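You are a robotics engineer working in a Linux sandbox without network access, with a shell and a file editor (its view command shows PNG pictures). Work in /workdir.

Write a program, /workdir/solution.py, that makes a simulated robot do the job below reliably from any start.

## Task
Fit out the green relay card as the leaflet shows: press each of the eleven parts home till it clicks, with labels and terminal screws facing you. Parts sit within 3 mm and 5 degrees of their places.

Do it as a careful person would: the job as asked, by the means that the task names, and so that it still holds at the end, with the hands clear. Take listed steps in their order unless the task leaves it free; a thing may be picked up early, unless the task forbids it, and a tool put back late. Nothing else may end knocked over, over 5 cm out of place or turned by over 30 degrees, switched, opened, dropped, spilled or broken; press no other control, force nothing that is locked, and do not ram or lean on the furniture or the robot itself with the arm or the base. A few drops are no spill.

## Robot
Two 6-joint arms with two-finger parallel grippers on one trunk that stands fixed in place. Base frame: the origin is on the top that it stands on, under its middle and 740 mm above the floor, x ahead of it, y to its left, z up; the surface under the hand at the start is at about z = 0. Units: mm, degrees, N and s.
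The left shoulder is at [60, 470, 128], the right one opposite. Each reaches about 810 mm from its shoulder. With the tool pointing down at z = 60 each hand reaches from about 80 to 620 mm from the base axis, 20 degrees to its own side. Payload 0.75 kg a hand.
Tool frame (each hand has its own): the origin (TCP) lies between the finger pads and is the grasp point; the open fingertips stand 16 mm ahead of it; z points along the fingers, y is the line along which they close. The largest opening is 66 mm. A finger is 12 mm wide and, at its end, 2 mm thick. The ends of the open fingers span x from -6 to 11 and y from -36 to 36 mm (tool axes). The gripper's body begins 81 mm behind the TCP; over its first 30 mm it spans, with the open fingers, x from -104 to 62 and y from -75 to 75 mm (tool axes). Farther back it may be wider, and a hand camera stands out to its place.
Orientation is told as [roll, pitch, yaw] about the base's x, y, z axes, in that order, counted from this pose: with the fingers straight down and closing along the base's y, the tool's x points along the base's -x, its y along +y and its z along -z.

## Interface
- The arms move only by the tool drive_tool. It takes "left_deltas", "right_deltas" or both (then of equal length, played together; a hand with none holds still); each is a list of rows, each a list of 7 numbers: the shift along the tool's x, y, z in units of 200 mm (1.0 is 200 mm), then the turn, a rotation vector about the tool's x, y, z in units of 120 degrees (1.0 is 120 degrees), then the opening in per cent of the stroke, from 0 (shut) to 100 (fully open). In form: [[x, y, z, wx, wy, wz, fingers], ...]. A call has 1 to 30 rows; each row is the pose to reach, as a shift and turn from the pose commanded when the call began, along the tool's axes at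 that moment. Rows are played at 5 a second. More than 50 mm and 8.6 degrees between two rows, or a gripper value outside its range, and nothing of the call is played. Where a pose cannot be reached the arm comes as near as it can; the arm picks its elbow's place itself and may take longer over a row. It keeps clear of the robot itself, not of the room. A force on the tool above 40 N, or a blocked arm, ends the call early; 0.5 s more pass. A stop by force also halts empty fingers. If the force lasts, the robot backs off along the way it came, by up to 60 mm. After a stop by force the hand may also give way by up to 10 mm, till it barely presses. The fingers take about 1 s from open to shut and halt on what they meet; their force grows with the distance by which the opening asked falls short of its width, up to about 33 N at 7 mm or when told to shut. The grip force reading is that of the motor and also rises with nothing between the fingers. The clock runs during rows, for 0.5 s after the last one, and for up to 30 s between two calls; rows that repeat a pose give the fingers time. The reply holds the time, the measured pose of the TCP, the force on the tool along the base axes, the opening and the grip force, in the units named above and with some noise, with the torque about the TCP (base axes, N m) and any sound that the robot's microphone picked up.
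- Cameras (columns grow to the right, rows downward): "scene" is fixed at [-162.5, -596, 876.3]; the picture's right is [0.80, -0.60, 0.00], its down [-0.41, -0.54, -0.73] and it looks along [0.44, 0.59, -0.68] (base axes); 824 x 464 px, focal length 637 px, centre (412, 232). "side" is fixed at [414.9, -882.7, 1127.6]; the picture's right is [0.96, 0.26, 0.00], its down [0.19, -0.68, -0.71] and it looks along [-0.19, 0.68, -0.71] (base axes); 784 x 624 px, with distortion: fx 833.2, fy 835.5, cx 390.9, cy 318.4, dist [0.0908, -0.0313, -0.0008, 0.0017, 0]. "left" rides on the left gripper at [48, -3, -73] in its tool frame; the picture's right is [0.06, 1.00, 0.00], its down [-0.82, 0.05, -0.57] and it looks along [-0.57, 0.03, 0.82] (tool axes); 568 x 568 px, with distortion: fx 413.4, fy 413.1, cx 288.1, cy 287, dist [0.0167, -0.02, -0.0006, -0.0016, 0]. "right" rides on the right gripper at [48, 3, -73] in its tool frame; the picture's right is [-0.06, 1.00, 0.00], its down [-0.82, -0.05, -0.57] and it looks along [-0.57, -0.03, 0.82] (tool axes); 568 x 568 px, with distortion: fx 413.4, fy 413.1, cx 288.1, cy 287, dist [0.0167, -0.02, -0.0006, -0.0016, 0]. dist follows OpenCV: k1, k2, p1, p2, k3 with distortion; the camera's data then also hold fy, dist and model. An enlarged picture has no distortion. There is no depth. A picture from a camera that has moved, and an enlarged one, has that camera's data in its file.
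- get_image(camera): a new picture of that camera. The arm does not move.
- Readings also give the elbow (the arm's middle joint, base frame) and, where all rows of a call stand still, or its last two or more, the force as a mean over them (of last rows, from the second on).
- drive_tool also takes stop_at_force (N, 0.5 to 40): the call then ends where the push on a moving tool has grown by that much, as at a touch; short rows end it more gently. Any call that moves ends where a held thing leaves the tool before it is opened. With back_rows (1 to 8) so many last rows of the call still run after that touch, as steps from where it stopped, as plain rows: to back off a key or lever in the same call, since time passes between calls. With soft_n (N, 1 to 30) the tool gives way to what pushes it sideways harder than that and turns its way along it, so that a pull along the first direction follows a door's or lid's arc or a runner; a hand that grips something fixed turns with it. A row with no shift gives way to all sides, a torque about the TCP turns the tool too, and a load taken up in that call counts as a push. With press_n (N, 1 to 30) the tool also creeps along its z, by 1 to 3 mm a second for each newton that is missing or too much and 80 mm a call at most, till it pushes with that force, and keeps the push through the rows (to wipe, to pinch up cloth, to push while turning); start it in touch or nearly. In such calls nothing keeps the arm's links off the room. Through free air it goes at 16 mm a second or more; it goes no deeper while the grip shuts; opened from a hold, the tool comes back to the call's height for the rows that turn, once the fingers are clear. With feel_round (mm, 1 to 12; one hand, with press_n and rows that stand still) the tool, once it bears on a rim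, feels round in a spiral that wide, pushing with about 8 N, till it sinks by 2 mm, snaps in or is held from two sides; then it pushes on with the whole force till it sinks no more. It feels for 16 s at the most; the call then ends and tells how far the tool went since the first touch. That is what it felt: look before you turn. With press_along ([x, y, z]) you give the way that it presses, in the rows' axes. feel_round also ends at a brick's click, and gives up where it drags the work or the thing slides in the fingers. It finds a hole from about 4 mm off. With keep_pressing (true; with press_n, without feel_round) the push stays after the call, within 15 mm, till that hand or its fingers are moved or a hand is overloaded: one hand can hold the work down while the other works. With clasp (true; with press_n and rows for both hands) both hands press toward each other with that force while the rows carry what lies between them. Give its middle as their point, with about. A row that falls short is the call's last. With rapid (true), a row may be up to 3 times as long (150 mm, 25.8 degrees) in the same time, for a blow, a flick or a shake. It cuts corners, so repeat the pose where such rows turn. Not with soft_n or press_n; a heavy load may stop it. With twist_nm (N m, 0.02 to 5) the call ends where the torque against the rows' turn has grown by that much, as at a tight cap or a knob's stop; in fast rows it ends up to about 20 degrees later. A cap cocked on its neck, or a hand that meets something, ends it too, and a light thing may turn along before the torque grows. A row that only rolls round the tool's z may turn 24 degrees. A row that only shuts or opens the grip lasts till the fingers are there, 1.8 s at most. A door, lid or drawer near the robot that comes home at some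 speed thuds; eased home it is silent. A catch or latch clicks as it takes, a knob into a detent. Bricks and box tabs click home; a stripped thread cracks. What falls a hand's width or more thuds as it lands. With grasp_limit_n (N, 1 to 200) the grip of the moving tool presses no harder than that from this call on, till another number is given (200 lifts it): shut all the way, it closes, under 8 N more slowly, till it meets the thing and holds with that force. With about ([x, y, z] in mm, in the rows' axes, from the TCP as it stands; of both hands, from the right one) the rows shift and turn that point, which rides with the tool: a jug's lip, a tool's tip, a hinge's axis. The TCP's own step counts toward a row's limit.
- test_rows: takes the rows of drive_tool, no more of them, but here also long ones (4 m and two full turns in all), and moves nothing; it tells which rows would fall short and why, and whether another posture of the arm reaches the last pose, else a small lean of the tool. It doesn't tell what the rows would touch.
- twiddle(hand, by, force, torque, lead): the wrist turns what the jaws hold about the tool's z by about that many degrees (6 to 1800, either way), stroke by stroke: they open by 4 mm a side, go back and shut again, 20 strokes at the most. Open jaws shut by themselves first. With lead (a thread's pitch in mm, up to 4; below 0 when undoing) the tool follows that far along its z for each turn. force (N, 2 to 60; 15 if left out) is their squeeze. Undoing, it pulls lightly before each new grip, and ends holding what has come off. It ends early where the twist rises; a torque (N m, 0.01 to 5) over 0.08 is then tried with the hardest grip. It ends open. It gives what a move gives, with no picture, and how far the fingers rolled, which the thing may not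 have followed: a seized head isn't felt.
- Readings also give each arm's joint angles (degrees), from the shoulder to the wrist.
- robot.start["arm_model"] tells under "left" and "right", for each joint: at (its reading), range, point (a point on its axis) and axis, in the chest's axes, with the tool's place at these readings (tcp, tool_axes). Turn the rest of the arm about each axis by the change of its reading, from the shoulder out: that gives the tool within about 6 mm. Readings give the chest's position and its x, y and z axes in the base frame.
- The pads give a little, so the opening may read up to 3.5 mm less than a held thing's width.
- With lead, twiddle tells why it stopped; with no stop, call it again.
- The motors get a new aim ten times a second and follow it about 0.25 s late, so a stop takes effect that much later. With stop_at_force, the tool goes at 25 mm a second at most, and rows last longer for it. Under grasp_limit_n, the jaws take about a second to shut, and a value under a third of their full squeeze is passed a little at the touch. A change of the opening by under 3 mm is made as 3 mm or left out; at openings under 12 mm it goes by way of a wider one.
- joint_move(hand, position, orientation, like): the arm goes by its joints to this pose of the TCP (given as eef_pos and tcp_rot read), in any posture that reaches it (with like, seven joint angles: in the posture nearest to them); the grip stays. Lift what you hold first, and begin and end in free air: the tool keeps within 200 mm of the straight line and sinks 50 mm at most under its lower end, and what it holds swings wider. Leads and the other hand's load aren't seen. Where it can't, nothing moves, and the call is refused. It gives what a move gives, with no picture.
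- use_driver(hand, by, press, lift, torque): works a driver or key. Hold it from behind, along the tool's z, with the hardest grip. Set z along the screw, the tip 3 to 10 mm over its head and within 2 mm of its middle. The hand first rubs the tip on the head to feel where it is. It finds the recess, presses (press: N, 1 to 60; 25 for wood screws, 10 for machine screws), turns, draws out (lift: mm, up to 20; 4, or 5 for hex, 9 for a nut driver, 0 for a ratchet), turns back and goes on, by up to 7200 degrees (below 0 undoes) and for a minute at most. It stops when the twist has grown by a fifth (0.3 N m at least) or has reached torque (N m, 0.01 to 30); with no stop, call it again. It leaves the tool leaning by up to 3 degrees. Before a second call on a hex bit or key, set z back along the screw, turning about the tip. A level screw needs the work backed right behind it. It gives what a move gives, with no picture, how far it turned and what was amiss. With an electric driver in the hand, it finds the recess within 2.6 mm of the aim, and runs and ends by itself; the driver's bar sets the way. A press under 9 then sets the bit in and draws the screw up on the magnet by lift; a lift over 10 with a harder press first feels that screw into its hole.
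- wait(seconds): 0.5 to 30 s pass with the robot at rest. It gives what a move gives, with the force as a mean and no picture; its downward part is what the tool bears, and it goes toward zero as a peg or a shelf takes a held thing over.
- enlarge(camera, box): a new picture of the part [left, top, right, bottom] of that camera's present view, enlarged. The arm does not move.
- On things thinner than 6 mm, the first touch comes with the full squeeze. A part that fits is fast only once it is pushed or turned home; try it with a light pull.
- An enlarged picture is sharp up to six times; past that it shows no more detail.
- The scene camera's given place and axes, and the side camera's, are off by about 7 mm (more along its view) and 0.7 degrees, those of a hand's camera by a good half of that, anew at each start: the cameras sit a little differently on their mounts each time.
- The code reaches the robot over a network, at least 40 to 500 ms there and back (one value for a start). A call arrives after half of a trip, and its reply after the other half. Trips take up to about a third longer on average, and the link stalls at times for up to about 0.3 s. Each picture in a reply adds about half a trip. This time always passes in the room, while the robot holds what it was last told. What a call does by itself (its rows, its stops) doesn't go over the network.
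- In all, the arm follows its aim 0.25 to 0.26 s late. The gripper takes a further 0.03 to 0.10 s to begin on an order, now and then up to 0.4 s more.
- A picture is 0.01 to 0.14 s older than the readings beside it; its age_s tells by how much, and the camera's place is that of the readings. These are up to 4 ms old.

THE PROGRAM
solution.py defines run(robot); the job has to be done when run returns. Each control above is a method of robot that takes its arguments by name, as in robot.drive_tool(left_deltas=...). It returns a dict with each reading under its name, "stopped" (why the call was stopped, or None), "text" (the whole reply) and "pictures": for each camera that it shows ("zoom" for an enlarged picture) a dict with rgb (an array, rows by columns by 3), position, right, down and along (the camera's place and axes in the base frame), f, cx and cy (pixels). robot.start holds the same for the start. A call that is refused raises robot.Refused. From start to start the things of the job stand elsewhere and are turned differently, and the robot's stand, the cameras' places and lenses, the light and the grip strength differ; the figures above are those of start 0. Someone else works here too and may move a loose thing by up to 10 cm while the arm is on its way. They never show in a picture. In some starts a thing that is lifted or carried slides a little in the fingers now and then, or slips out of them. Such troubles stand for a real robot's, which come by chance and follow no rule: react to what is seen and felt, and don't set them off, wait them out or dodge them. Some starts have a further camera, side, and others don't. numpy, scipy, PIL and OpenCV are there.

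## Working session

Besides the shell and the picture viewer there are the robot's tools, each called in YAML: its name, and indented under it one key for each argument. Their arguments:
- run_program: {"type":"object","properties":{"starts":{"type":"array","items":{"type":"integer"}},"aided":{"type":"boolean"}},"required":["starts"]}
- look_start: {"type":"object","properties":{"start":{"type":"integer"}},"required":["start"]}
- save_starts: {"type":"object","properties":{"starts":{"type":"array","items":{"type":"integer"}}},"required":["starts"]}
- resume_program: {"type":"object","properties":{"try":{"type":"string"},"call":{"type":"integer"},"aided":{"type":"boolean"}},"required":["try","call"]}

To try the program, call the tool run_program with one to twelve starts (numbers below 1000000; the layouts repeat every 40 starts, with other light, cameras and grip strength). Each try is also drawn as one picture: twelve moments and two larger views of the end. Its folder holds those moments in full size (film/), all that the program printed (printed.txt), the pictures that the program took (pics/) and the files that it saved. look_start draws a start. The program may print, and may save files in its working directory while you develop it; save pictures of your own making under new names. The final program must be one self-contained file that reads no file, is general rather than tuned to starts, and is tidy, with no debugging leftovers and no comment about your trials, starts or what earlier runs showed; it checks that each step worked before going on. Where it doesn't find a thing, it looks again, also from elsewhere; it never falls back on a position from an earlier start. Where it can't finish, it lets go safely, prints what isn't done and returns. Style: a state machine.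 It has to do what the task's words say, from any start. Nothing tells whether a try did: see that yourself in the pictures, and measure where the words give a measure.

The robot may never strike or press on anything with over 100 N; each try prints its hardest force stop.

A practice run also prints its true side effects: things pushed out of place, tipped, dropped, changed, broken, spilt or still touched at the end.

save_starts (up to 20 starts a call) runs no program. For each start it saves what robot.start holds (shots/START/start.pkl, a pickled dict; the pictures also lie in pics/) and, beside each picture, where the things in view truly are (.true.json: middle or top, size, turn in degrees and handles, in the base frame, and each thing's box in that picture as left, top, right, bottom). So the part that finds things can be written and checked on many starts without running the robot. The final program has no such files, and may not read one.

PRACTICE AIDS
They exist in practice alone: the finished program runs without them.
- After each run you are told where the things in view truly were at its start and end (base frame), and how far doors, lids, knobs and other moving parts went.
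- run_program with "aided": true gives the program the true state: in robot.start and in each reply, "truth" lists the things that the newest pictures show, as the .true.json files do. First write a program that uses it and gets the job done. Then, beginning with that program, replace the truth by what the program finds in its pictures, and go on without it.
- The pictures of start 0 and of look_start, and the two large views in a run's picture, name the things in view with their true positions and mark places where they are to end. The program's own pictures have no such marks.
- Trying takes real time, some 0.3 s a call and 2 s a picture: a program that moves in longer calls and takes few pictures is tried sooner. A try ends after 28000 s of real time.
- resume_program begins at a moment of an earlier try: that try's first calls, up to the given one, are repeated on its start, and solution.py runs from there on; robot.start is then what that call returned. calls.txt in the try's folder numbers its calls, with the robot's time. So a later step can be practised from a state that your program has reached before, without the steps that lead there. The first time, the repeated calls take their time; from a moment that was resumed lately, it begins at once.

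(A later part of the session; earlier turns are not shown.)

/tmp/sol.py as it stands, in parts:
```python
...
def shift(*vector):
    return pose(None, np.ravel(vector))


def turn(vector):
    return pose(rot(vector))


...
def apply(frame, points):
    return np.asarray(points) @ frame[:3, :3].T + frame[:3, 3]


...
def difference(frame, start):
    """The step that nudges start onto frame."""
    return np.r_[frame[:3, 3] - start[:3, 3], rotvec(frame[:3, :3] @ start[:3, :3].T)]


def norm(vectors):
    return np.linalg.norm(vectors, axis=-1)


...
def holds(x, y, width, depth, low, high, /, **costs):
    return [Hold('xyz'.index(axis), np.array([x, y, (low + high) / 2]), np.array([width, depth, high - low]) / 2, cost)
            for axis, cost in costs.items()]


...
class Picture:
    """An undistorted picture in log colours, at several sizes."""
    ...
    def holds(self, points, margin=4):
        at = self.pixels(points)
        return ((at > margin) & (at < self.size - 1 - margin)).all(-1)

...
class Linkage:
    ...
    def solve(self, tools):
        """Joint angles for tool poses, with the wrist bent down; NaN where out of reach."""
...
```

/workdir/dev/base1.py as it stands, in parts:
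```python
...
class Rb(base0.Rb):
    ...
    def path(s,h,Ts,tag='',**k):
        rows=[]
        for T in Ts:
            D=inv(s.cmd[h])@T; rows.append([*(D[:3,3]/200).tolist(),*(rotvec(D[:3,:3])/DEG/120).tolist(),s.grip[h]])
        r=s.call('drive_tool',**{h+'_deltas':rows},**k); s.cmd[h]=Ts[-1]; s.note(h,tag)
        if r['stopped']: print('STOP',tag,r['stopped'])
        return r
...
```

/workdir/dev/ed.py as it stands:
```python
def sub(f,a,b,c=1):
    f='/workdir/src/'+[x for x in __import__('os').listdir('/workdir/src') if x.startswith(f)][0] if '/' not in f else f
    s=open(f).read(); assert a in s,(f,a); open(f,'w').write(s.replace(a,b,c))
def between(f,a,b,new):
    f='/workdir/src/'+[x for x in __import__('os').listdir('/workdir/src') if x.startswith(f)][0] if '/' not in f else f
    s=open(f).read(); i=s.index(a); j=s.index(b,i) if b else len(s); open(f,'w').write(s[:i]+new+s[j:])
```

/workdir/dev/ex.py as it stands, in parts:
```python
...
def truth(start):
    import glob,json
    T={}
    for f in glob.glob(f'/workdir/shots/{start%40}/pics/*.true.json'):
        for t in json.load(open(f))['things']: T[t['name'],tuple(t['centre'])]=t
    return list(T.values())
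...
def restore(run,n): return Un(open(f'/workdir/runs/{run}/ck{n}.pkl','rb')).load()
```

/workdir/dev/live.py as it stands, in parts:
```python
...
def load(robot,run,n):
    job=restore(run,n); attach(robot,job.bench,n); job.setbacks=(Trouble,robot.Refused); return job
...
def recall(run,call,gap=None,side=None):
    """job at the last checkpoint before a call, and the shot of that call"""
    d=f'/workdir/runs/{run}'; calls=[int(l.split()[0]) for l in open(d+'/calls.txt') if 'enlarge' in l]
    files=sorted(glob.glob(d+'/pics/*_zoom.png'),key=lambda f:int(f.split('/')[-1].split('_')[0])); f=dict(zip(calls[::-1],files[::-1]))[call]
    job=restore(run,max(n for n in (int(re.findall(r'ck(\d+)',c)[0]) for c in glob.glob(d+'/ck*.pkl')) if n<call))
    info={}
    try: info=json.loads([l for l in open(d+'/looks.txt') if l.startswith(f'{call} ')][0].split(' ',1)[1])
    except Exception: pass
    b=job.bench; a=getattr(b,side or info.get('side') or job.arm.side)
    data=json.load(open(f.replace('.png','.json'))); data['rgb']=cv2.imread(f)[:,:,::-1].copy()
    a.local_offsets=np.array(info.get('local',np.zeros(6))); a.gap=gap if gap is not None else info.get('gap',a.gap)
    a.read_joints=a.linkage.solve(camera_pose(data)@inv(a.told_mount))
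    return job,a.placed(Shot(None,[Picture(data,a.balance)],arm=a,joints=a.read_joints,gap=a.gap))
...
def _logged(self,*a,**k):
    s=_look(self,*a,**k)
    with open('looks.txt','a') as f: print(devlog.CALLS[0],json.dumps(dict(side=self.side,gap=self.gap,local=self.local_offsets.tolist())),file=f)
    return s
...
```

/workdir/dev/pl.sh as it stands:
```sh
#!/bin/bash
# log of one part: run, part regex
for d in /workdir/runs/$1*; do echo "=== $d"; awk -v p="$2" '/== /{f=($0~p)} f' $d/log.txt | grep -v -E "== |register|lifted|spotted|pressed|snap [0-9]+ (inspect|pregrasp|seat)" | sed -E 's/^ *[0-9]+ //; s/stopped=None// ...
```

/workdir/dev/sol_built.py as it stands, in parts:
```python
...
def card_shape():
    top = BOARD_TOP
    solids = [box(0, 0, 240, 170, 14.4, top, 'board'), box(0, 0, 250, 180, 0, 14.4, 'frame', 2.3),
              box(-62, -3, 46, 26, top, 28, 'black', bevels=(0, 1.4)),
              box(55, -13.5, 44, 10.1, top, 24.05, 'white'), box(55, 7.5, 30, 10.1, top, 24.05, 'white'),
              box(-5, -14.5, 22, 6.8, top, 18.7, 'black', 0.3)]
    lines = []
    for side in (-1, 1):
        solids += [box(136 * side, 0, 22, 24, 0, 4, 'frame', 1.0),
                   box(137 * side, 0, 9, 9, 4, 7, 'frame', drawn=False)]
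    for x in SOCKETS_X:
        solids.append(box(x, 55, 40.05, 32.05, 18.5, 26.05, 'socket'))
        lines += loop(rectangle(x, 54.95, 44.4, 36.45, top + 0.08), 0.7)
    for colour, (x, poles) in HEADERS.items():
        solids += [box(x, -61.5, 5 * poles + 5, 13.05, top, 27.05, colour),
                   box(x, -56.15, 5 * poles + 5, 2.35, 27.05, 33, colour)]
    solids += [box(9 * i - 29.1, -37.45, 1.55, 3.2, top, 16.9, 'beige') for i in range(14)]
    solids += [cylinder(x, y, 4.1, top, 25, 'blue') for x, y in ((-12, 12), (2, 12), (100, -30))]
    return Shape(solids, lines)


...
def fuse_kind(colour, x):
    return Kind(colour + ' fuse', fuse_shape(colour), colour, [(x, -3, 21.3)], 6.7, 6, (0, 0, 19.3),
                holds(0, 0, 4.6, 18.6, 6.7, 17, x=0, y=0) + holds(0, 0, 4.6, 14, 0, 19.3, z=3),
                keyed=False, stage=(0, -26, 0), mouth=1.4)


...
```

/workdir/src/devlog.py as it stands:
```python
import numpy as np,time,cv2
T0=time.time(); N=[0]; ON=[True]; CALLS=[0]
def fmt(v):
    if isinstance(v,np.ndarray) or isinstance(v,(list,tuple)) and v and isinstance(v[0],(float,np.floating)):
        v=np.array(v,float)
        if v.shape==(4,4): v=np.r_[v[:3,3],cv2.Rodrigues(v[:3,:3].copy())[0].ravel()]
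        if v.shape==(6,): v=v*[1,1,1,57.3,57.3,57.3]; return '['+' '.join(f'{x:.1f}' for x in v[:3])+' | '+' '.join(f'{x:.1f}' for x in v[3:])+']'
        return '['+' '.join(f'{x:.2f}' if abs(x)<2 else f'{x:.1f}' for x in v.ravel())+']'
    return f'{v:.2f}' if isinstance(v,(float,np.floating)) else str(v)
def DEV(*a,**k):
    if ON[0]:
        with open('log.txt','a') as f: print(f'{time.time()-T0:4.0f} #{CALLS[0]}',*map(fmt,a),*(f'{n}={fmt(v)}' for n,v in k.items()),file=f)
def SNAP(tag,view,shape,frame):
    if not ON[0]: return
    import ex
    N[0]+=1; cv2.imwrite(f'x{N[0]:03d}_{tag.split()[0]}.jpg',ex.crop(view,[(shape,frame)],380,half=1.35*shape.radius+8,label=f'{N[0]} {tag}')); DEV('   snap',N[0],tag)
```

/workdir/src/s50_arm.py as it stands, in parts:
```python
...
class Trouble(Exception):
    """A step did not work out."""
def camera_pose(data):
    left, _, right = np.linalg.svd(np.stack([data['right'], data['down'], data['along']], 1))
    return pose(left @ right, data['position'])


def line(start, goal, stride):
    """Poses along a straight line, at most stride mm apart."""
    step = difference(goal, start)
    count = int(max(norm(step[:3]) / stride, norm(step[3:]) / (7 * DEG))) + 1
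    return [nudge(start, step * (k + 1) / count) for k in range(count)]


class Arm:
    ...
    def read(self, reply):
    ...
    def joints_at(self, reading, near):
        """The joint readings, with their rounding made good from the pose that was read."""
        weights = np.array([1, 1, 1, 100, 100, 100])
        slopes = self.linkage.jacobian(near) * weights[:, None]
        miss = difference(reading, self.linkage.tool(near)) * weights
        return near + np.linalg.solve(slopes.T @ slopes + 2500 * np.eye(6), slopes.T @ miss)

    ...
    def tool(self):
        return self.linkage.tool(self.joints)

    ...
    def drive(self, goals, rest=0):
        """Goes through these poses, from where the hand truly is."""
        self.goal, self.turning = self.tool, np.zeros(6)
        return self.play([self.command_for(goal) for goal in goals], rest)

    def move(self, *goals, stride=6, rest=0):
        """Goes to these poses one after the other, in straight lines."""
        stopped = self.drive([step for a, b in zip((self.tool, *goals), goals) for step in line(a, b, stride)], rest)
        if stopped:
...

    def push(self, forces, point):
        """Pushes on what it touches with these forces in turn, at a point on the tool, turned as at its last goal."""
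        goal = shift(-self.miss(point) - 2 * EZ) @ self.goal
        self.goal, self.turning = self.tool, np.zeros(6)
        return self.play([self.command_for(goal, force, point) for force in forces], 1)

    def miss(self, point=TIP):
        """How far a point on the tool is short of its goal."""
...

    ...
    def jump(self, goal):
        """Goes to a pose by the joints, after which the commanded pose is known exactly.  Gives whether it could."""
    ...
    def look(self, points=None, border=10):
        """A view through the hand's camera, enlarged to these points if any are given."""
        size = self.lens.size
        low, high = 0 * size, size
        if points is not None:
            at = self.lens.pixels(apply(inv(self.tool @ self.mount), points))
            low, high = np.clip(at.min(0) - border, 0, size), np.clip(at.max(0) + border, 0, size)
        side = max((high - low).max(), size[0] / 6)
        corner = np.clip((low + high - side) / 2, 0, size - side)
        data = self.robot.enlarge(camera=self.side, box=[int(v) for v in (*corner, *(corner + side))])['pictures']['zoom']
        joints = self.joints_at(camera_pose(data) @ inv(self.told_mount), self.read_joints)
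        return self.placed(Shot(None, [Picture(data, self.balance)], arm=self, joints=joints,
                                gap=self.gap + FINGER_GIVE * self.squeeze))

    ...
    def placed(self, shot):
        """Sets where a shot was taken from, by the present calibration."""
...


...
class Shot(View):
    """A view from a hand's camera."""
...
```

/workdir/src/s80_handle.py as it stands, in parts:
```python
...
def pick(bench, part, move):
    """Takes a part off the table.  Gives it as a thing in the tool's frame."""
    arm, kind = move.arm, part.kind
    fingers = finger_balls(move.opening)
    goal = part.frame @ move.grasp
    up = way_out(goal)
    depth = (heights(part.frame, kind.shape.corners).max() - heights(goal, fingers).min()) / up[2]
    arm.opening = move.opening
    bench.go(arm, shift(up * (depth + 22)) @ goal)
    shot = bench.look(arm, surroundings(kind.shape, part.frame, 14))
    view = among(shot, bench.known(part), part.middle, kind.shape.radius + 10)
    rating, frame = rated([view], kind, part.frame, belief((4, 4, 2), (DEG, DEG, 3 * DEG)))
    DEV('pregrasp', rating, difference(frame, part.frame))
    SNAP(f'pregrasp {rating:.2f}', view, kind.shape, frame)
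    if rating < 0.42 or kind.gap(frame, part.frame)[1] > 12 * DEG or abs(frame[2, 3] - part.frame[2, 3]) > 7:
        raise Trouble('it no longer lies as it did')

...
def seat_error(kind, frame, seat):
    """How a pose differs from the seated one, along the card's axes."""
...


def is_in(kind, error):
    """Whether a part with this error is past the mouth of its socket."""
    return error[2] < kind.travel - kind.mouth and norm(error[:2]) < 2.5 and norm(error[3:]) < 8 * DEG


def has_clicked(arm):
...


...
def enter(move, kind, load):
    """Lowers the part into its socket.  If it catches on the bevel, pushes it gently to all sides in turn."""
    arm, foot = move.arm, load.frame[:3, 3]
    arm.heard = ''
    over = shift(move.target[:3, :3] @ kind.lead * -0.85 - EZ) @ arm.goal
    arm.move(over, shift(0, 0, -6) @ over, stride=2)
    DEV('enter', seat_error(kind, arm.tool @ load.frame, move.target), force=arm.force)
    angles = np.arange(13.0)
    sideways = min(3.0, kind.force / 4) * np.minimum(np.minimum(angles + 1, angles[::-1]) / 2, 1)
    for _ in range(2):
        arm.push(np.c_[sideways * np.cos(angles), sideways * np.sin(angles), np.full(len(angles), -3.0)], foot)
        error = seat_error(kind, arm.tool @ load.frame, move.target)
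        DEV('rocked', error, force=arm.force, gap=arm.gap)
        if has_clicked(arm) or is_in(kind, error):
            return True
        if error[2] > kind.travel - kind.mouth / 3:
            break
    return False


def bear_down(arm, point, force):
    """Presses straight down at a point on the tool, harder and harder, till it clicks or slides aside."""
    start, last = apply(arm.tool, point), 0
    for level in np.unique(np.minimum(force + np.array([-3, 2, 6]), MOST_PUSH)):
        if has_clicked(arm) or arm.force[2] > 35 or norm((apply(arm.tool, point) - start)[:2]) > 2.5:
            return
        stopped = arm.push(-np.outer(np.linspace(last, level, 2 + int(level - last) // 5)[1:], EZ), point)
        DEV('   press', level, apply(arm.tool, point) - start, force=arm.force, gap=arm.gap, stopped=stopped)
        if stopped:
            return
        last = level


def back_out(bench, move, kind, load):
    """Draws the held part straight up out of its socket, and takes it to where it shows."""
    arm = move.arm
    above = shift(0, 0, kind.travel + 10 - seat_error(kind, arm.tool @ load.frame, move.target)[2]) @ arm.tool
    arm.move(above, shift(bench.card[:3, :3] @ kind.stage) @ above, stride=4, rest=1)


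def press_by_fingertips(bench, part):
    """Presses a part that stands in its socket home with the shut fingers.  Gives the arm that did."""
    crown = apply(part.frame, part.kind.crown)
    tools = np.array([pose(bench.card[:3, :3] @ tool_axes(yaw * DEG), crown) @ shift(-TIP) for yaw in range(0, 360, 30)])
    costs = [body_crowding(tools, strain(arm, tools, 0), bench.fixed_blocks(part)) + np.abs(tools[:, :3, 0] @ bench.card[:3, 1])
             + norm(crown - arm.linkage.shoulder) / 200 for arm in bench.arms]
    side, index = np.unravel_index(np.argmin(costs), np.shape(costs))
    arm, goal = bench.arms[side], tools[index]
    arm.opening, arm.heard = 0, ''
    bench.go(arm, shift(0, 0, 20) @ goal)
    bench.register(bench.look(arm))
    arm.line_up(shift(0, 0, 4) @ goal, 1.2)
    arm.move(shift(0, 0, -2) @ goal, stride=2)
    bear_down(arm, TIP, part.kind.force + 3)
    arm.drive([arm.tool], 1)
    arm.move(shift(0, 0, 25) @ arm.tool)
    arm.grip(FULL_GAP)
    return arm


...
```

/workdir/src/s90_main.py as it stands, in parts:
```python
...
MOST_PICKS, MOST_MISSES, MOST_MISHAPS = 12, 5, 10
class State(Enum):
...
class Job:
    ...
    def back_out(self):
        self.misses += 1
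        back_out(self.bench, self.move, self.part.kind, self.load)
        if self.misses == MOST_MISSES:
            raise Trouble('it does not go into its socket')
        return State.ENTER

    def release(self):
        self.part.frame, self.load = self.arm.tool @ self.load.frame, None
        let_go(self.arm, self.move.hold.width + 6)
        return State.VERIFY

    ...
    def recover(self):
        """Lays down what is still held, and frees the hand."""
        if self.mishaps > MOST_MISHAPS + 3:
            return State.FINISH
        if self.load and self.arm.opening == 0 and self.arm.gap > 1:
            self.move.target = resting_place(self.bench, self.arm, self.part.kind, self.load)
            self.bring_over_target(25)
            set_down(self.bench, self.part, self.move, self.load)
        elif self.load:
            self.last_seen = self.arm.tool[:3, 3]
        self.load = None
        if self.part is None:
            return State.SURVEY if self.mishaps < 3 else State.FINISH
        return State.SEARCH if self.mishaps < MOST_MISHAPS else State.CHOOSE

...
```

```bash
cd /workdir/dev; cat > t_m.py <<'E'
from live import *
devlog.ON[0]=False
for d in sorted(glob.glob('/workdir/runs/030*')):
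    run=d.split('/')[-1]
    job=restore(run,max(int(re.findall(r'ck(\d+)',c)[0]) for c in glob.glob(d+'/ck*.pkl')))
    calls=[int(l.split()[0]) for l in open(d+'/calls.txt') if 'enlarge' in l]
    files=sorted(glob.glob(d+'/pics/*_zoom.json'),key=lambda f:int(f.split('/')[-1].split('_')[0])); F=dict(zip(calls[::-1],files[::-1]))
    P={int(l.split()[0]):json.loads(l.split(' ',1)[1]) for l in open(d+'/plays.txt')}
    L={int(l.split()[0]):json.loads(l.split(' ',1)[1]) for l in open(d+'/looks.txt')}
    for a in job.bench.arms:
        M=[]
        for c in sorted(F):
            if c-1 in P and c in L and L[c]['side']==a.side==P[c-1]['side']:
                T=a.linkage.tool(np.array(P[c-1]['read'])); M.append(np.r_[(inv(T)@camera_pose(json.load(open(F[c]))))[:3,3],c,np.array(P[c-1]['read'])/DEG])
        if M:
            M=np.array(M); print(run,a.side,'told',a.told_mount[:3,3],'later',M[:,:3].mean(0),'sd',M[:,:3].std(0),len(M))
            if run.endswith(('56','66')): print(M[::2].round(1))
E
python t_m.py; grep -n "enlarge" ../runs/032_start66/calls.txt | head -2 | cut -c1-300; grep -n "told_mount" ../src/*.py
```

```text
030_start41 left told [ 47.36  -2.62 -73.13] later [ 47.76  -2.88 -73.44] sd [0.24 0.25 0.39] 10
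030_start41 right told [ 46.82   4.12 -72.87] later [ 48.12   3.26 -72.63] sd [1.19 0.74 0.63] 11
030_start48 left told [ 48.02  -3.2  -73.15] later [ 47.58  -2.97 -73.41] sd [0.32 0.28 0.52] 13
030_start48 right told [ 47.23   1.19 -71.67] later [ 45.6    2.3  -73.22] sd [0. 0. 0.] 1
030_start55 left told [ 48.05  -2.45 -73.14] later [ 47.91  -2.98 -73.21] sd [0.16 0.14 0.19] 10
030_start55 right told [ 48.92   2.86 -73.23] later [ 47.68   3.47 -73.07] sd [0.21 0.94 0.14] 8
030_start56 left told [ 48.25  -2.83 -72.93] later [ 47.92  -2.84 -73.15] sd [0.2  0.17 0.18] 11
[[  47.5   -2.8  -73.   113.   -65.2   27.2   78.1   -3.9   74.7  113.3]
 [  48.2   -3.   -73.   202.   -70.7    4.3  119.3   18.3   51.9  -85.1]
 [  47.9   -2.5  -73.3  220.   -71.4    4.1  119.7   19.4   51.5  -86.1]
 [  48.1   -2.9  -73.1  260.   -60.1    7.9  111.6   -4.7   60.1  -61.2]
 [  47.7   -2.9  -73.3  267.   -82.7    6.8  125.7   49.1   54.6 -119.3]
 [  47.8   -2.9  -73.3  280.   -81.1    6.8  126.    50.7   52.7 -119.8]]
030_start56 right told [ 48.43   2.13 -73.32] later [ 47.15   2.06 -73.43] sd [0.12 0.08 0.06] 3
[[ 47.    2.  -73.4 157.   70.7  35.   79.8  27.1  27.2 142.7]
 [ 47.3   2.2 -73.4 376.   67.2  32.6  86.1  30.8  25.1 137.8]]
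030_start59 left told [ 47.17  -2.76 -73.14] later [ 47.86  -2.73 -73.15] sd [0.22 0.26 0.27] 13
030_start59 right told [ 46.84   3.62 -72.97] later [ 48.23   3.51 -72.64] sd [0.73 0.86 0.27] 10
030_start66 left told [ 47.32  -3.6  -72.97] later [ 47.55  -2.81 -73.25] sd [0.19 0.19 0.28] 14
[[ 48.   -2.8 -73.3  82.  -67.5  29.4  76.4   2.7  76.5 111.8]
 [ 47.7  -2.7 -73.1 173.  -63.9  14.  104.5   1.6  63.3 -64.3]
 [ 47.6  -2.9 -72.9 186.  -63.7  13.8 104.8   1.5  62.8 -64.1]
 [ 47.4  -2.8 -73.5 222.  -64.   21.3  91.1   8.6  81.7  24.3]
 [ 47.3  -2.5 -73.7 267.  -55.7  21.5  85.9   0.8  73.4  34.1]
 [ 47.7  -2.8 -72.9 312.  -59.9  31.1  73.7   3.   77.1  29.1]
 [ 47.6  -2.9 -73.  431.  -59.7  22.5  90.4 -17.8  82.4 -54.3]]
030_start66 right told [ 46.52   2.81 -72.95] later [ 48.56   2.62 -73.05] sd [0.72 0.82 0.09] 7
[[  47.9    4.1  -73.1  111.    67.5   36.4   73.3   24.8   37.6  145.8]
 [  49.2    2.7  -72.9  350.    74.6   30.4   76.4    0.3   73.2 -101.1]
 [  49.2    2.9  -73.   365.    74.6   30.6   75.9    0.2   73.7 -100.9]
 [  47.7    1.8  -73.1  459.    76.6   47.8   47.1    5.1   65.8  -10.6]]
030_start70 left told [ 48.23  -2.42 -73.11] later [ 47.85  -2.8  -73.3 ] sd [0.21 0.21 0.22] 12
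030_start70 right told [ 48.65   2.9  -73.05] later [ 47.78   4.13 -73.22] sd [0. 0. 0.] 1
030_start74 left told [ 47.28  -2.71 -73.05] later [ 47.73  -2.72 -73.08] sd [0.19 0.31 0.2 ] 7
030_start74 right told [ 47.25   3.95 -72.87] later [ 46.72   2.25 -72.74] sd [0.14 0.09 0.39] 3
5:5 7.7 s enlarge
8:8 12.6 s enlarge
../src/s50_arm.py:43:        self.told_mount = inv(self.reading) @ camera_pose(robot.start['pictures'][side])
../src/s50_arm.py:44:        self.mount = self.told_mount
../src/s50_arm.py:183:        joints = self.joints_at(camera_pose(data) @ inv(self.told_mount), self.read_joints)
../src/s55_calib.py:22:        fingers = Shape([solid.moved(inv(arm.told_mount)) for solid in finger_shape(FULL_GAP).solids])
../src/s55_calib.py:26:            arm.mount = arm.told_mount @ inv(fit.frame)
../src/s55_calib.py:42:            mount, trust = self.mounts.get(arm, (arm.told_mount, belief(5, 0.4 * DEG)))
```

```bash
cd /workdir; cat src/s55_calib.py; sed -n 80,140p dev/ex.py
```

```text
from s50_arm import *


# ---------------------------------------------------------------- calibration

def carry(origin, point, axes):
    """Turns a step about origin, told along axes, into a base-frame step about point."""
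    return np.block([[axes, np.cross(axes.T, point - origin).T], [np.zeros((3, 3)), axes]])


class Calibration:
    """Finds the card's pose, the joints' offsets and the cameras' mounts from views of the card."""

    def __init__(self, arms):
        self.arms, self.card, self.sightings, self.mounts = arms, None, [], {}

    def has_mount(self, arm):
        return arm in self.mounts

    def find_mount(self, arm, shot):
        """Places the camera on the hand by where the open fingers show in its picture."""
        fingers = Shape([solid.moved(inv(arm.told_mount)) for solid in finger_shape(FULL_GAP).solids])
        fit = fit_shape([View(np.eye(4), shot.pictures)], fingers, np.eye(4), [10, 8, 6, 4, 2, 1, 1], 1,
                        belief(5, 0.4 * DEG))
        if fit.quality > 0.75:
            arm.mount = arm.told_mount @ inv(fit.frame)
            at_tips = carry(arm.mount[:3, 3], TIP, np.eye(3))
            self.mounts[arm] = arm.mount, at_tips.T @ belief(0.05, 0.4 * DEG) @ at_tips

    def add(self, shot, fit):
        self.sightings.append((shot.arm, shot.joints, inv(shot.camera) @ fit.frame, np.linalg.inv(fit.information)))
        self.card = fit.frame if self.card is None else self.card
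        for _ in range(4):
            self.improve()

    def improve(self):
        size = 6 + 12 * len(self.arms)
        weight, pull = np.zeros((size, size)), np.zeros(size)
        lean = np.cross(EZ, self.card[:3, 2])
        priors = [(np.r_[0, 0, self.card[2, 3], lean], belief((1e3, 1e3, 0.05), (1e-4, 1e-4, 1)))]
        for arm in self.arms:
            mount, trust = self.mounts.get(arm, (arm.told_mount, belief(5, 0.4 * DEG)))
            priors += [(arm.offsets, np.eye(6) / (np.array([1, 1, 1, 3, 3, 4]) * DEG) ** 2),
                       (difference(arm.mount, mount), trust)]
        for index, (miss, trust) in enumerate(priors):
            block = slice(6 * index, 6 * index + 6)
            weight[block, block], pull[block] = trust, trust @ miss
        for arm, joints, seen, spread in self.sightings:
            tool = arm.linkage.tool(joints + arm.offsets)
            camera = tool @ arm.mount
            card = camera @ seen
            by_joints = arm.linkage.jacobian(joints + arm.offsets, card[:3, 3])
            first = 6 + 12 * self.arms.index(arm)
            slopes = np.zeros((6, size))
            slopes[:, :6] = -np.eye(6)
            slopes[:, first:first + 12] = np.c_[by_joints, carry(camera[:3, 3], card[:3, 3], tool[:3, :3])]
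            trust = np.linalg.inv(4 * spread + by_joints @ by_joints.T * (0.03 * DEG) ** 2
                                  + np.linalg.inv(belief(0.15, 0.05 * DEG)))
            miss = difference(card, self.card)
            if sum(other is arm for other, *_ in self.sightings) > 4:
                trust /= 1 + miss @ trust @ miss / 60
            weight += slopes.T @ trust @ slopes
            pull += slopes.T @ trust @ miss
        steps = -np.linalg.solve(weight, pull).reshape(-1, 6)
        self.card = nudge(self.card, steps[0])
        for arm, offsets, mount in zip(self.arms, steps[1::2], steps[2::2]):
            arm.offsets, arm.mount = arm.offsets + offsets, nudge(arm.mount, mount)
    return im
KIND={k.name:k for k in KINDS}

def rebuilt(start):
    """Bench after the survey, with things and parts."""
    import os
    b,shots=survey(start); f=f'/workdir/dev/cache/b{start}.pkl'
    for a in b.arms: a.turning=np.zeros(6); a.foot=a.linkage.shoulder*(1,1,0); a.barred=[rod(a.foot,a.foot+84*EZ,118),rod(a.foot,a.foot+300*EZ,70)]; a.other=b.arms[a is b.arms[0]]
    b.parts=[Part(k.shape,None,k,s) for k in KINDS for s in k.seats]; b.refuted=[]
    b.stand+=[rod((60,y,0),(60,y,22),110) for y in(470,-470)]
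    S=[LEAFLET,WALL,HOLDER,TRAY]
    if not os.path.exists(f):
        b.things=find_leaflets(shots,b.card)+[t for t in(find_box(shots,HOLDER,'black'),find_box(shots,TRAY,'red')) if t]
        spot_parts(b,shots,.45)
        pickle.dump(([(S.index(t.shape),t.frame) for t in b.things],[p.frame for p in b.parts]),open(f,'wb'))
    T,P=pickle.load(open(f,'rb')); b.things=[Thing(S[i],F) for i,F in T]
    for p,F in zip(b.parts,P): p.frame=F
    return b
class Counted:
    def __init__(s,r,n=0): s.r=r; s.start=r.start; s.Refused=r.Refused; devlog.CALLS[0]=n
    def __getattr__(s,k):
        f=getattr(s.r,k)
        def g(**a):
            devlog.CALLS[0]+=1; o=f(**a)
            for l in o['text'].split('\n'):
                if l.startswith('heard'): DEV('  SOUND',l)
            return o
        return g
def attach(robot,b,n=0):
    r=Counted(robot,n)
    for a in b.arms:
        a.robot=r; a.read(robot.start); a.other=b.arms[a is b.arms[0]]
        a.foot=a.linkage.shoulder*(1,1,0); a.barred=[rod(a.foot,a.foot+84*EZ,118),rod(a.foot,a.foot+300*EZ,70)]
    return b

FIXED=[CARD,HOLDER,TRAY,LEAFLET,WALL]+KINDS+[k.shape for k in KINDS]+[h for k in KINDS for h in k.holds]
class Pk(pickle.Pickler):
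    def persistent_id(s,o):
        if isinstance(o,Counted): return -1
        if isinstance(o,(Shape,Kind,Hold)):
            for i,f in enumerate(FIXED):
                if f is o: return i
class Un(pickle.Unpickler):
    def persistent_load(s,i): return None if i<0 else FIXED[i]
def checkpoint(o):
    n=devlog.CALLS[0]; Pk(open(f'ck{n}.pkl','wb')).dump(o); return n
def restore(run,n): return Un(open(f'/workdir/runs/{run}/ck{n}.pkl','rb')).load()
```

```bash
cd /workdir/dev; python - <<'E'
import re
s=open('t_m.py').read()
s=s.replace("M.append(np.r_[(inv(T)@camera_pose(json.load(open(F[c]))))[:3,3],c,np.array(P[c-1]['read'])/DEG])","M.append(camera_pose(json.load(open(F[c])))[:3,3]-apply(T,(48,3 if a.side=='right' else -3,-73)))")
s=s.replace("            if run.endswith(('56','66')): print(M[::2].round(1))\n","").replace("'told',a.told_mount[:3,3],","")
open('t_m.py','w').write(s)
E
python t_m.py; cat > ../solution.py <<'E'
import sys; sys.path.insert(0,'/workdir/dev')
import live
from live import *
def run(robot):
    job=live.load(robot,'030_start66',336)
    b,a,mv,load,k=job.bench,job.arm,job.move,job.load,job.part.kind
    r=a.robot.enlarge(camera='right',box=[100,100,400,400]); print(list(r),r['text'])
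    for i in range(4):
        g=shift(0,-20,30)@a.tool@turn(EZ*.5)
        a.drive(line(a.tool,g,20)); T0=a.tool
        if i%2: a.jump(g)
        T=a.tool; a.read(a.robot.wait(seconds=.5)); print(i,difference(T,T0)*U,difference(a.tool,T)*U)
E
```

```text
030_start41 left later [0.31 0.07 0.33] sd [0.24 0.19 0.49] 10
030_start41 right later [0.68 1.25 0.15] sd [0.18 0.3  0.65] 11
030_start48 left later [-0.21 -0.42  0.35] sd [0.21 0.32 0.56] 13
030_start48 right later [-0.68 -1.98 -1.38] sd [0. 0. 0.] 1
030_start55 left later [-0.   -0.02  0.19] sd [0.16 0.17 0.2 ] 10
030_start55 right later [-1.07  0.24  0.05] sd [0.14 0.24 0.09] 8
030_start56 left later [-0.11  0.13  0.16] sd [0.14 0.2  0.21] 11
030_start56 right later [-0.99 -0.86 -0.23] sd [0.07 0.08 0.12] 3
030_start59 left later [ 0.32 -0.13  0.16] sd [0.23 0.2  0.26] 13
030_start59 right later [ 1.01  0.82 -0.07] sd [0.18 0.19 0.14] 10
030_start66 left later [ 0.41 -0.19  0.2 ] sd [0.22 0.32 0.26] 14
030_start66 right later [1.25 0.11 0.04] sd [0.19 0.14 0.1 ] 7
030_start70 left later [-0.13  0.23  0.18] sd [0.22 0.26 0.26] 12
030_start70 right later [-1.11  0.24  0.27] sd [0. 0. 0.] 1
030_start74 left later [0.47 0.14 0.07] sd [0.11 0.19 0.18] 7
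030_start74 right later [0.7  1.31 0.34] sd [0.1  0.02 0.34] 3
```

resume_program:
  try: "030_start66"
  call: 336

```text
start 66: the program ran to its end; ended at 601 s after 11 calls; force stops 0; side effects: w terminal grey is still touched; picture: runs/033_start66/film.png
truly, at the start (base frame, mm): plug-in relay middle [368.0, 91.0, 21.0], turned -33.0 degrees; plug-in relay middle [212.0, 299.0, 21.0], turned -84.0 degrees; plug-in relay middle [157.0, 262.0, 21.0], turned 61.0 degrees; timer module middle [336.0, 252.0, 24.0], turned 34.0 degrees; processor module middle [282.0, 407.0, 11.0], turned 4.0 degrees; orange terminal block middle [463.0, -223.0, 12.0], turned -150.0 degrees; green terminal block middle [243.0, -68.0, 12.0], turned -165.0 degrees; grey terminal block middle [315.0, -206.0, 12.0], turned 34.0 degrees; red fuse middle [207.0, -249.0, 3.0], turned -4.0 degrees; beige fuse middle [69.0, -76.0, 3.0], turned -47.0 degrees; fuse cover middle [391.0, -47.0, 16.0], turned -18.0 degrees; leaflet middle [544.0, 135.0, 133.0], turned -90.0 degrees; parts holder middle [310.0, -135.0, 7.0], turned -90.0 degrees; scrap tray middle [280.0, -365.0, 15.0], turned -90.0 degrees
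truly, at the end (base frame, mm): plug-in relay middle [310.0, -17.0, 41.0], turned -90.0 degrees; plug-in relay middle [310.0, 157.0, 41.0], turned -90.0 degrees; plug-in relay middle [310.0, 99.0, 41.0], turned -90.0 degrees; timer module middle [310.0, 41.0, 44.0], turned -90.0 degrees; processor module middle [252.0, 15.0, 27.0], turned -90.0 degrees; orange terminal block middle [463.0, -223.0, 12.0], turned -150.0 degrees; green terminal block middle [243.0, -68.0, 12.0], turned -165.0 degrees; grey terminal block middle [190.0, -81.0, 167.0], turned 156.0 degrees; red fuse middle [252.0, 145.0, 31.0], turned 91.0 degrees; beige fuse middle [252.0, 119.0, 31.0], turned 91.0 degrees; fuse cover middle [252.0, 132.0, 32.0], turned 90.0 degrees; parts holder middle [310.0, -135.0, 7.0], turned -90.0 degrees; scrap tray middle [280.0, -365.0, 15.0], turned -90.0 degrees; leaflet middle [544.0, 135.0, 133.0], turned -90.0 degrees; clogged element middle [390.0, -440.0, 18.0], turned 90.0 degrees
['stopped', 'text', '1.90 times; it has an f, cx and cy of its own', 'pictures'] 1.90 times; it has an f, cx and cy of its own
0 [0. 0. 0. 0. 0. 0.] [-0.   -0.5   0.09 -0.13 -0.01  0.  ]
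1 [-0.1  -0.89 -0.39 -0.1  -0.03 -0.1 ] [ 0.   -0.19  0.1  -0.01  0.   -0.  ]
2 [0. 0. 0. 0. 0. 0.] [-0.21 -0.5   0.19 -0.09 -0.   -0.01]
3 [-0.11 -0.31 -0.02 -0.06  0.03 -0.  ] [-0.3  -0.1   0.11 -0.01  0.01  0.01]
```

```bash
cd /workdir/dev; cat > _e.py <<'E'
from ed import *
sub('s50',"""        data = self.robot.enlarge(camera=self.side, box=[int(v) for v in (*corner, *(corner + side))])['pictures']['zoom']
        joints = self.joints_at(camera_pose(data) @ inv(self.told_mount), self.read_joints)
        return self.placed(Shot(None, [Picture(data, self.balance)], arm=self, joints=joints,""",
"""        data = self.robot.enlarge(camera=self.side, box=[int(v) for v in (*corner, *(corner + side))])['pictures']['zoom']
        return self.placed(Shot(None, [Picture(data, self.balance)], arm=self, joints=self.read_joints,""")
sub('s50',"""        size = self.lens.size
        low, high""","""        self.read(self.robot.wait(seconds=0.5))
        size = self.lens.size
        low, high""")
sub('s50','''turned as at its last goal."""
        goal = shift(-self.miss(point) - 2 * EZ) @ self.goal''','''straight below its last goal."""
        goal = shift(0, 0, -self.miss(point)[2] - 2) @ self.goal''')
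sub('s20',"""6.7, 6, (0, 0, 19.3),
                holds(0, 0, 4.6, 18.6, 6.7, 17, x=0, y=0)""","""6.7, 8, (0, 0, 19.3),
                holds(0, 0, 4.6, 18.6, 6.7, 17, x=0.8, y=0)""")
sub('s20',"mouth=1.4)","mouth=0.3)")
sub('s20',"((-12, 12), (2, 12), (100, -30))","((-12, 12), (2, 12))")
sub('s80',"""    arm.opening = move.opening
    bench.go""","""    arm.opening, arm.heard = move.opening, ''
    bench.go""")
sub('s80',"""    arm.heard = ''
    over =""","""    over =""")
sub('s80',"arm.move(over, shift(0, 0, -6) @ over, stride=2)","arm.move(over, shift(0, 0, -3.2 - kind.mouth) @ over, stride=2)")
sub('s80',"min(3.0, kind.force / 4)","min(3.0, kind.force / 6)")
sub('s80',"norm(error[:2]) < 2.5 and norm(error[3:]) < 8 * DEG","norm(error[:2]) < 3 and norm(error[3:]) < 15 * DEG")
between('s80',"def bear_down","def press_by_fingertips",'''def bear_down(arm, point, force):
    """Presses straight down at a point on the tool, harder whenever it sinks no more, till it clicks or slides aside."""
    level, last, most = force - 4, 0, min(force + 8, MOST_PUSH)
    for _ in range(16):
        if has_clicked(arm) or arm.force[2] > 35 or norm(arm.miss(point)[:2]) > 3.5:
            return
        height = apply(arm.tool, point)[2]
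        rising = [(0, 0, -value) for value in np.linspace(last, level, 2 + int(level - last) // 5)[1:]]
        wiggle = [(0.8 * np.cos(angle), 0.8 * np.sin(angle), -level) for angle in np.arange(4) * np.pi / 2]
        stopped = arm.push(rising + (wiggle + rising[-1:]) * int(level < 17), point)
        DEV('   press', float(level), np.r_[-arm.miss(point)[:2], apply(arm.tool, point)[2] - height], force=arm.force, gap=arm.gap, stopped=stopped)
        stuck = apply(arm.tool, point)[2] > height - 0.6
        if stopped or stuck and level == most:
            return
        last, level = level, min(level + stuck * force / 5, most)


def back_out(move, kind, load):
    """Draws the held part straight up out of its socket."""
    arm = move.arm
    arm.move(shift(0, 0, kind.travel + 10 - seat_error(kind, arm.tool @ load.frame, move.target)[2]) @ arm.tool, stride=4)


''')
sub('s90',"""        back_out(self.bench, self.move, self.part.kind, self.load)
        if self.misses == MOST_MISSES:
            raise Trouble('it does not go into its socket')
""","""        back_out(self.move, self.part.kind, self.load)
        if has_clicked(self.arm):
            return State.RELEASE
        if self.misses == MOST_MISSES:
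            raise Trouble('it does not go into its socket')
        if any(self.part.kind.stage):
            above = shift(0, 0, 8) @ self.arm.tool
            self.arm.move(above, shift(self.seat[:3, :3] @ self.part.kind.stage) @ above)
""")
sub('s90',"""        self.part.frame, self.load = self.arm.tool @ self.load.frame, None
        let_go""","""        self.part.frame = self.seat if has_clicked(self.arm) else self.arm.tool @ self.load.frame
        self.load = None
        let_go""")
sub('s90',"""        if self.load and self.arm.opening == 0""","""        if self.load and has_clicked(self.arm):
            return State.RELEASE
        if self.load and self.arm.opening == 0""")
sub('/workdir/dev/live.py',"local=self.local_offsets.tolist()","local=self.local_offsets.tolist(),joints=self.read_joints.tolist()")
sub('/workdir/dev/live.py',"a.read_joints=a.linkage.solve(camera_pose(data)@inv(a.told_mount))","a.read_joints=np.array(info['joints']) if 'joints' in info else a.linkage.solve(camera_pose(data)@inv(a.told_mount))")
E
python _e.py; bash pl.sh 030_start74 "grey" 140 | head -40; python xs.py 030_74:inspect >/dev/null; cat xs.py
```

```text
=== /workdir/runs/030_start74

#450 inspect grey t [0.1 0.1 0.1 0.1] [344.8 317.8 7.4 | 71.7 64.6 65.0] 
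#450 TROUBLE it is not where it was thought to be
#459 inspect grey t [0.7 0.6 0.5 0.5] [234.8 221.5 25.0 | 88.1 57.3 -28.6] 
#462 inspect grey t [0.5 0.5 0.4 0.4] [254.0 192.8 14.3 | 0.5 -126.1 -127.8] 
#465 inspect grey t [0.4 0.4 0.4 0.4] [233.8 202.8 6.4 | 74.0 74.3 68.9] 
#465 TROUBLE it is not where it was thought to be
#473 inspect grey t [0.5 0.5 0.5 0.5] [130.3 260.9 43.5 | 68.7 99.7 -82.8] 
#476 inspect grey t [0.5 0.5 0.5 0.5] [134.5 252.5 49.9 | 102.7 -81.3 12.4] 
#479 inspect grey t [0.4 0.4 0.3 0.3] [132.5 249.1 28.6 | 87.3 -82.8 -70.6] 
#479 TROUBLE it is not where it was thought to be
#488 inspect grey t [0.6 0.5 0.5 0.5] [107.9 260.2 14.6 | 70.9 67.0 -65.7] 
#491 inspect grey t [0.5 0.5 0.4 0.4] [108.0 265.2 13.7 | 71.0 67.1 -65.3] 
#494 inspect grey t [0.5 0.5 0.5 0.4] [109.2 222.9 14.5 | -68.8 -76.1 -66.5] 
#494 TROUBLE it is not where it was thought to be
#506 inspect grey t [0.7 0.5 0.5 0.4] [240.6 202.0 6.1 | -67.9 66.5 -70.5] 
#506 move left 8.2 False [-15.3 -9.3 12.1 | 45.5 97.5 97.5] 38.1 [334.1 341.7 15.2 | -91.4 51.8 91.4]
#509 pregrasp 0.4 [0.0 -7.7 -8.2 | -0.6 -0.2 1.4]
#509 TROUBLE it no longer lies as it did

import sys,glob,cv2
sys.path.insert(0,'/workdir/dev'); import ba
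ims=[]
for a in sys.argv[1:]:
    run,*sel=a.split(':'); d=glob.glob(f'/workdir/runs/{run}*' if '_' not in run else f'/workdir/runs/{run.replace("_","_start")}')[0]
    for f in sorted(glob.glob(d+'/x*.jpg')):
        n=int(f.split('/x')[-1][:3]); tag=f.split('_')[-1][:-4]
        if not sel or any(s==tag or s[0].isdigit() and int(s.split('-')[0])<=n<=int(s.split('-')[-1]) for s in sel[0].split(',')): ims.append(cv2.imread(f))
ba.sheet(ims,min(len(ims),5 if len(ims)<16 else 7),sc=1 if len(ims)<16 else .72)
```

```bash
cd /workdir/dev; grep -n "def bear_down" -A3 ../src/s80_handle.py | head; grep -E "spotted grey" ../runs/030_start74/log.txt | cut -c1-130; grep -A1 "inspect grey" ../runs/030_start74/log.txt | grep snap | awk '{printf "%s ",$4}'; echo; python - <<'E'
from ex import *
for t in truth(74): print(t['name'],t['centre'],t.get('yaw'),t.get('tilt'))
E
```

```text
170:def bear_down(arm, point, force):
171-    """Presses straight down at a point on the tool, harder whenever it sinks no more, till it clicks or slides aside."""
172-    level, last, most = force - 4, 0, min(force + 8, MOST_PUSH)
173-    for _ in range(16):
 281 #52 spotted grey terminal block 0.76 [349.5 310.4 7.2 | 2.5 125.8 126.5]
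1223 #456 spotted grey terminal block 0.67 [265.9 211.0 9.2 | 121.4 -2.5 -130.5]
1274 #470 spotted grey terminal block 0.59 [110.1 250.2 17.5 | 76.7 66.3 -62.4]
1326 #485 spotted grey terminal block 0.60 [116.4 220.3 7.4 | 69.3 -68.4 -68.9]
1398 #503 spotted grey terminal block 0.63 [234.5 197.5 7.7 | 76.7 75.9 71.3]
61 62 63 64 65 66 67 68 69 70 71 
plug-in relay [106.0, 136.0, 21.0] -67.0 0
plug-in relay [368.0, 35.0, 21.0] 147.0 0
plug-in relay [260.0, 404.0, 21.0] -8.0 0
timer module [256.0, 328.0, 24.0] -43.0 0
processor module [353.0, 309.0, 11.0] -93.0 0
orange terminal block [413.0, -253.0, 12.0] 46.0 0
green terminal block [337.0, -278.0, 8.0] -139.0 90
grey terminal block [120.0, -112.0, 12.0] 64.0 0
red fuse [338.0, -134.0, 12.0] -167.0 33
beige fuse [355.0, 158.0, 10.0] -167.0 90
fuse cover [262.0, -261.0, 16.0] 7.0 0
parts holder [319.0, -132.0, 7.0] -77.0 0
leaflet [541.0, 112.0, 133.0] -89.0 0
scrap tray [280.0, -365.0, 15.0] -90.0 0
clogged element [390.0, -440.0, 18.0] 90.0 0
```

```bash
cd /workdir/dev; grep -E "spotted|TROUBLE" ../runs/030_start74/log.txt | cut -c1-110 | head -24; python xs.py 030_74:61-71
```

```text
 202 #52 spotted timer module 0.71 [251.1 330.3 -1.7 | 0.0 -0.1 -42.9]
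 238 #52 spotted relay 0.74 [368.6 38.2 0.3 | -0.5 -0.1 147.5]
 238 #52 spotted relay 0.65 [255.6 406.2 -0.4 | -0.2 -0.7 -6.0]
 238 #52 spotted relay 0.64 [104.9 134.9 0.5 | -0.8 -0.5 -66.1]
 253 #52 spotted green terminal block 0.67 [327.1 -270.4 7.7 | 85.0 32.8 32.5]
 259 #52 spotted orange terminal block 0.74 [410.9 -253.5 0.8 | -0.5 -0.6 46.5]
 271 #52 spotted red fuse 0.64 [329.1 -137.0 6.3 | -2.1 32.9 12.8]
 280 #52 spotted beige fuse 0.70 [352.4 170.6 8.0 | -11.1 120.6 -123.1]
 281 #52 spotted grey terminal block 0.76 [349.5 310.4 7.2 | 2.5 125.8 126.5]
 283 #52 spotted fuse cover 0.79 [260.1 -257.0 -0.5 | -0.1 1.2 7.5]
 355 #62 spotted processor module 0.56 [243.0 -146.8 22.2 | -82.7 53.1 71.9]
 388 #71 TROUBLE it is not where it was thought to be
 561 #96 spotted processor module 0.76 [349.6 312.0 -2.5 | 0.2 0.2 -92.7]
 736 #193 TROUBLE it has slid too far in the fingers
 822 #233 TROUBLE it has slid too far in the fingers
 901 #274 TROUBLE it has slid too far in the fingers
 936 #295 TROUBLE it has slid too far in the fingers
 995 #326 TROUBLE it no longer lies as it did
1201 #450 TROUBLE it is not where it was thought to be
1223 #456 spotted grey terminal block 0.67 [265.9 211.0 9.2 | 121.4 -2.5 -130.5]
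1256 #465 TROUBLE it is not where it was thought to be
1274 #470 spotted grey terminal block 0.59 [110.1 250.2 17.5 | 76.7 66.3 -62.4]
1302 #479 TROUBLE it is not where it was thought to be
1326 #485 spotted grey terminal block 0.60 [116.4 220.3 7.4 | 69.3 -68.4 -68.9]
```

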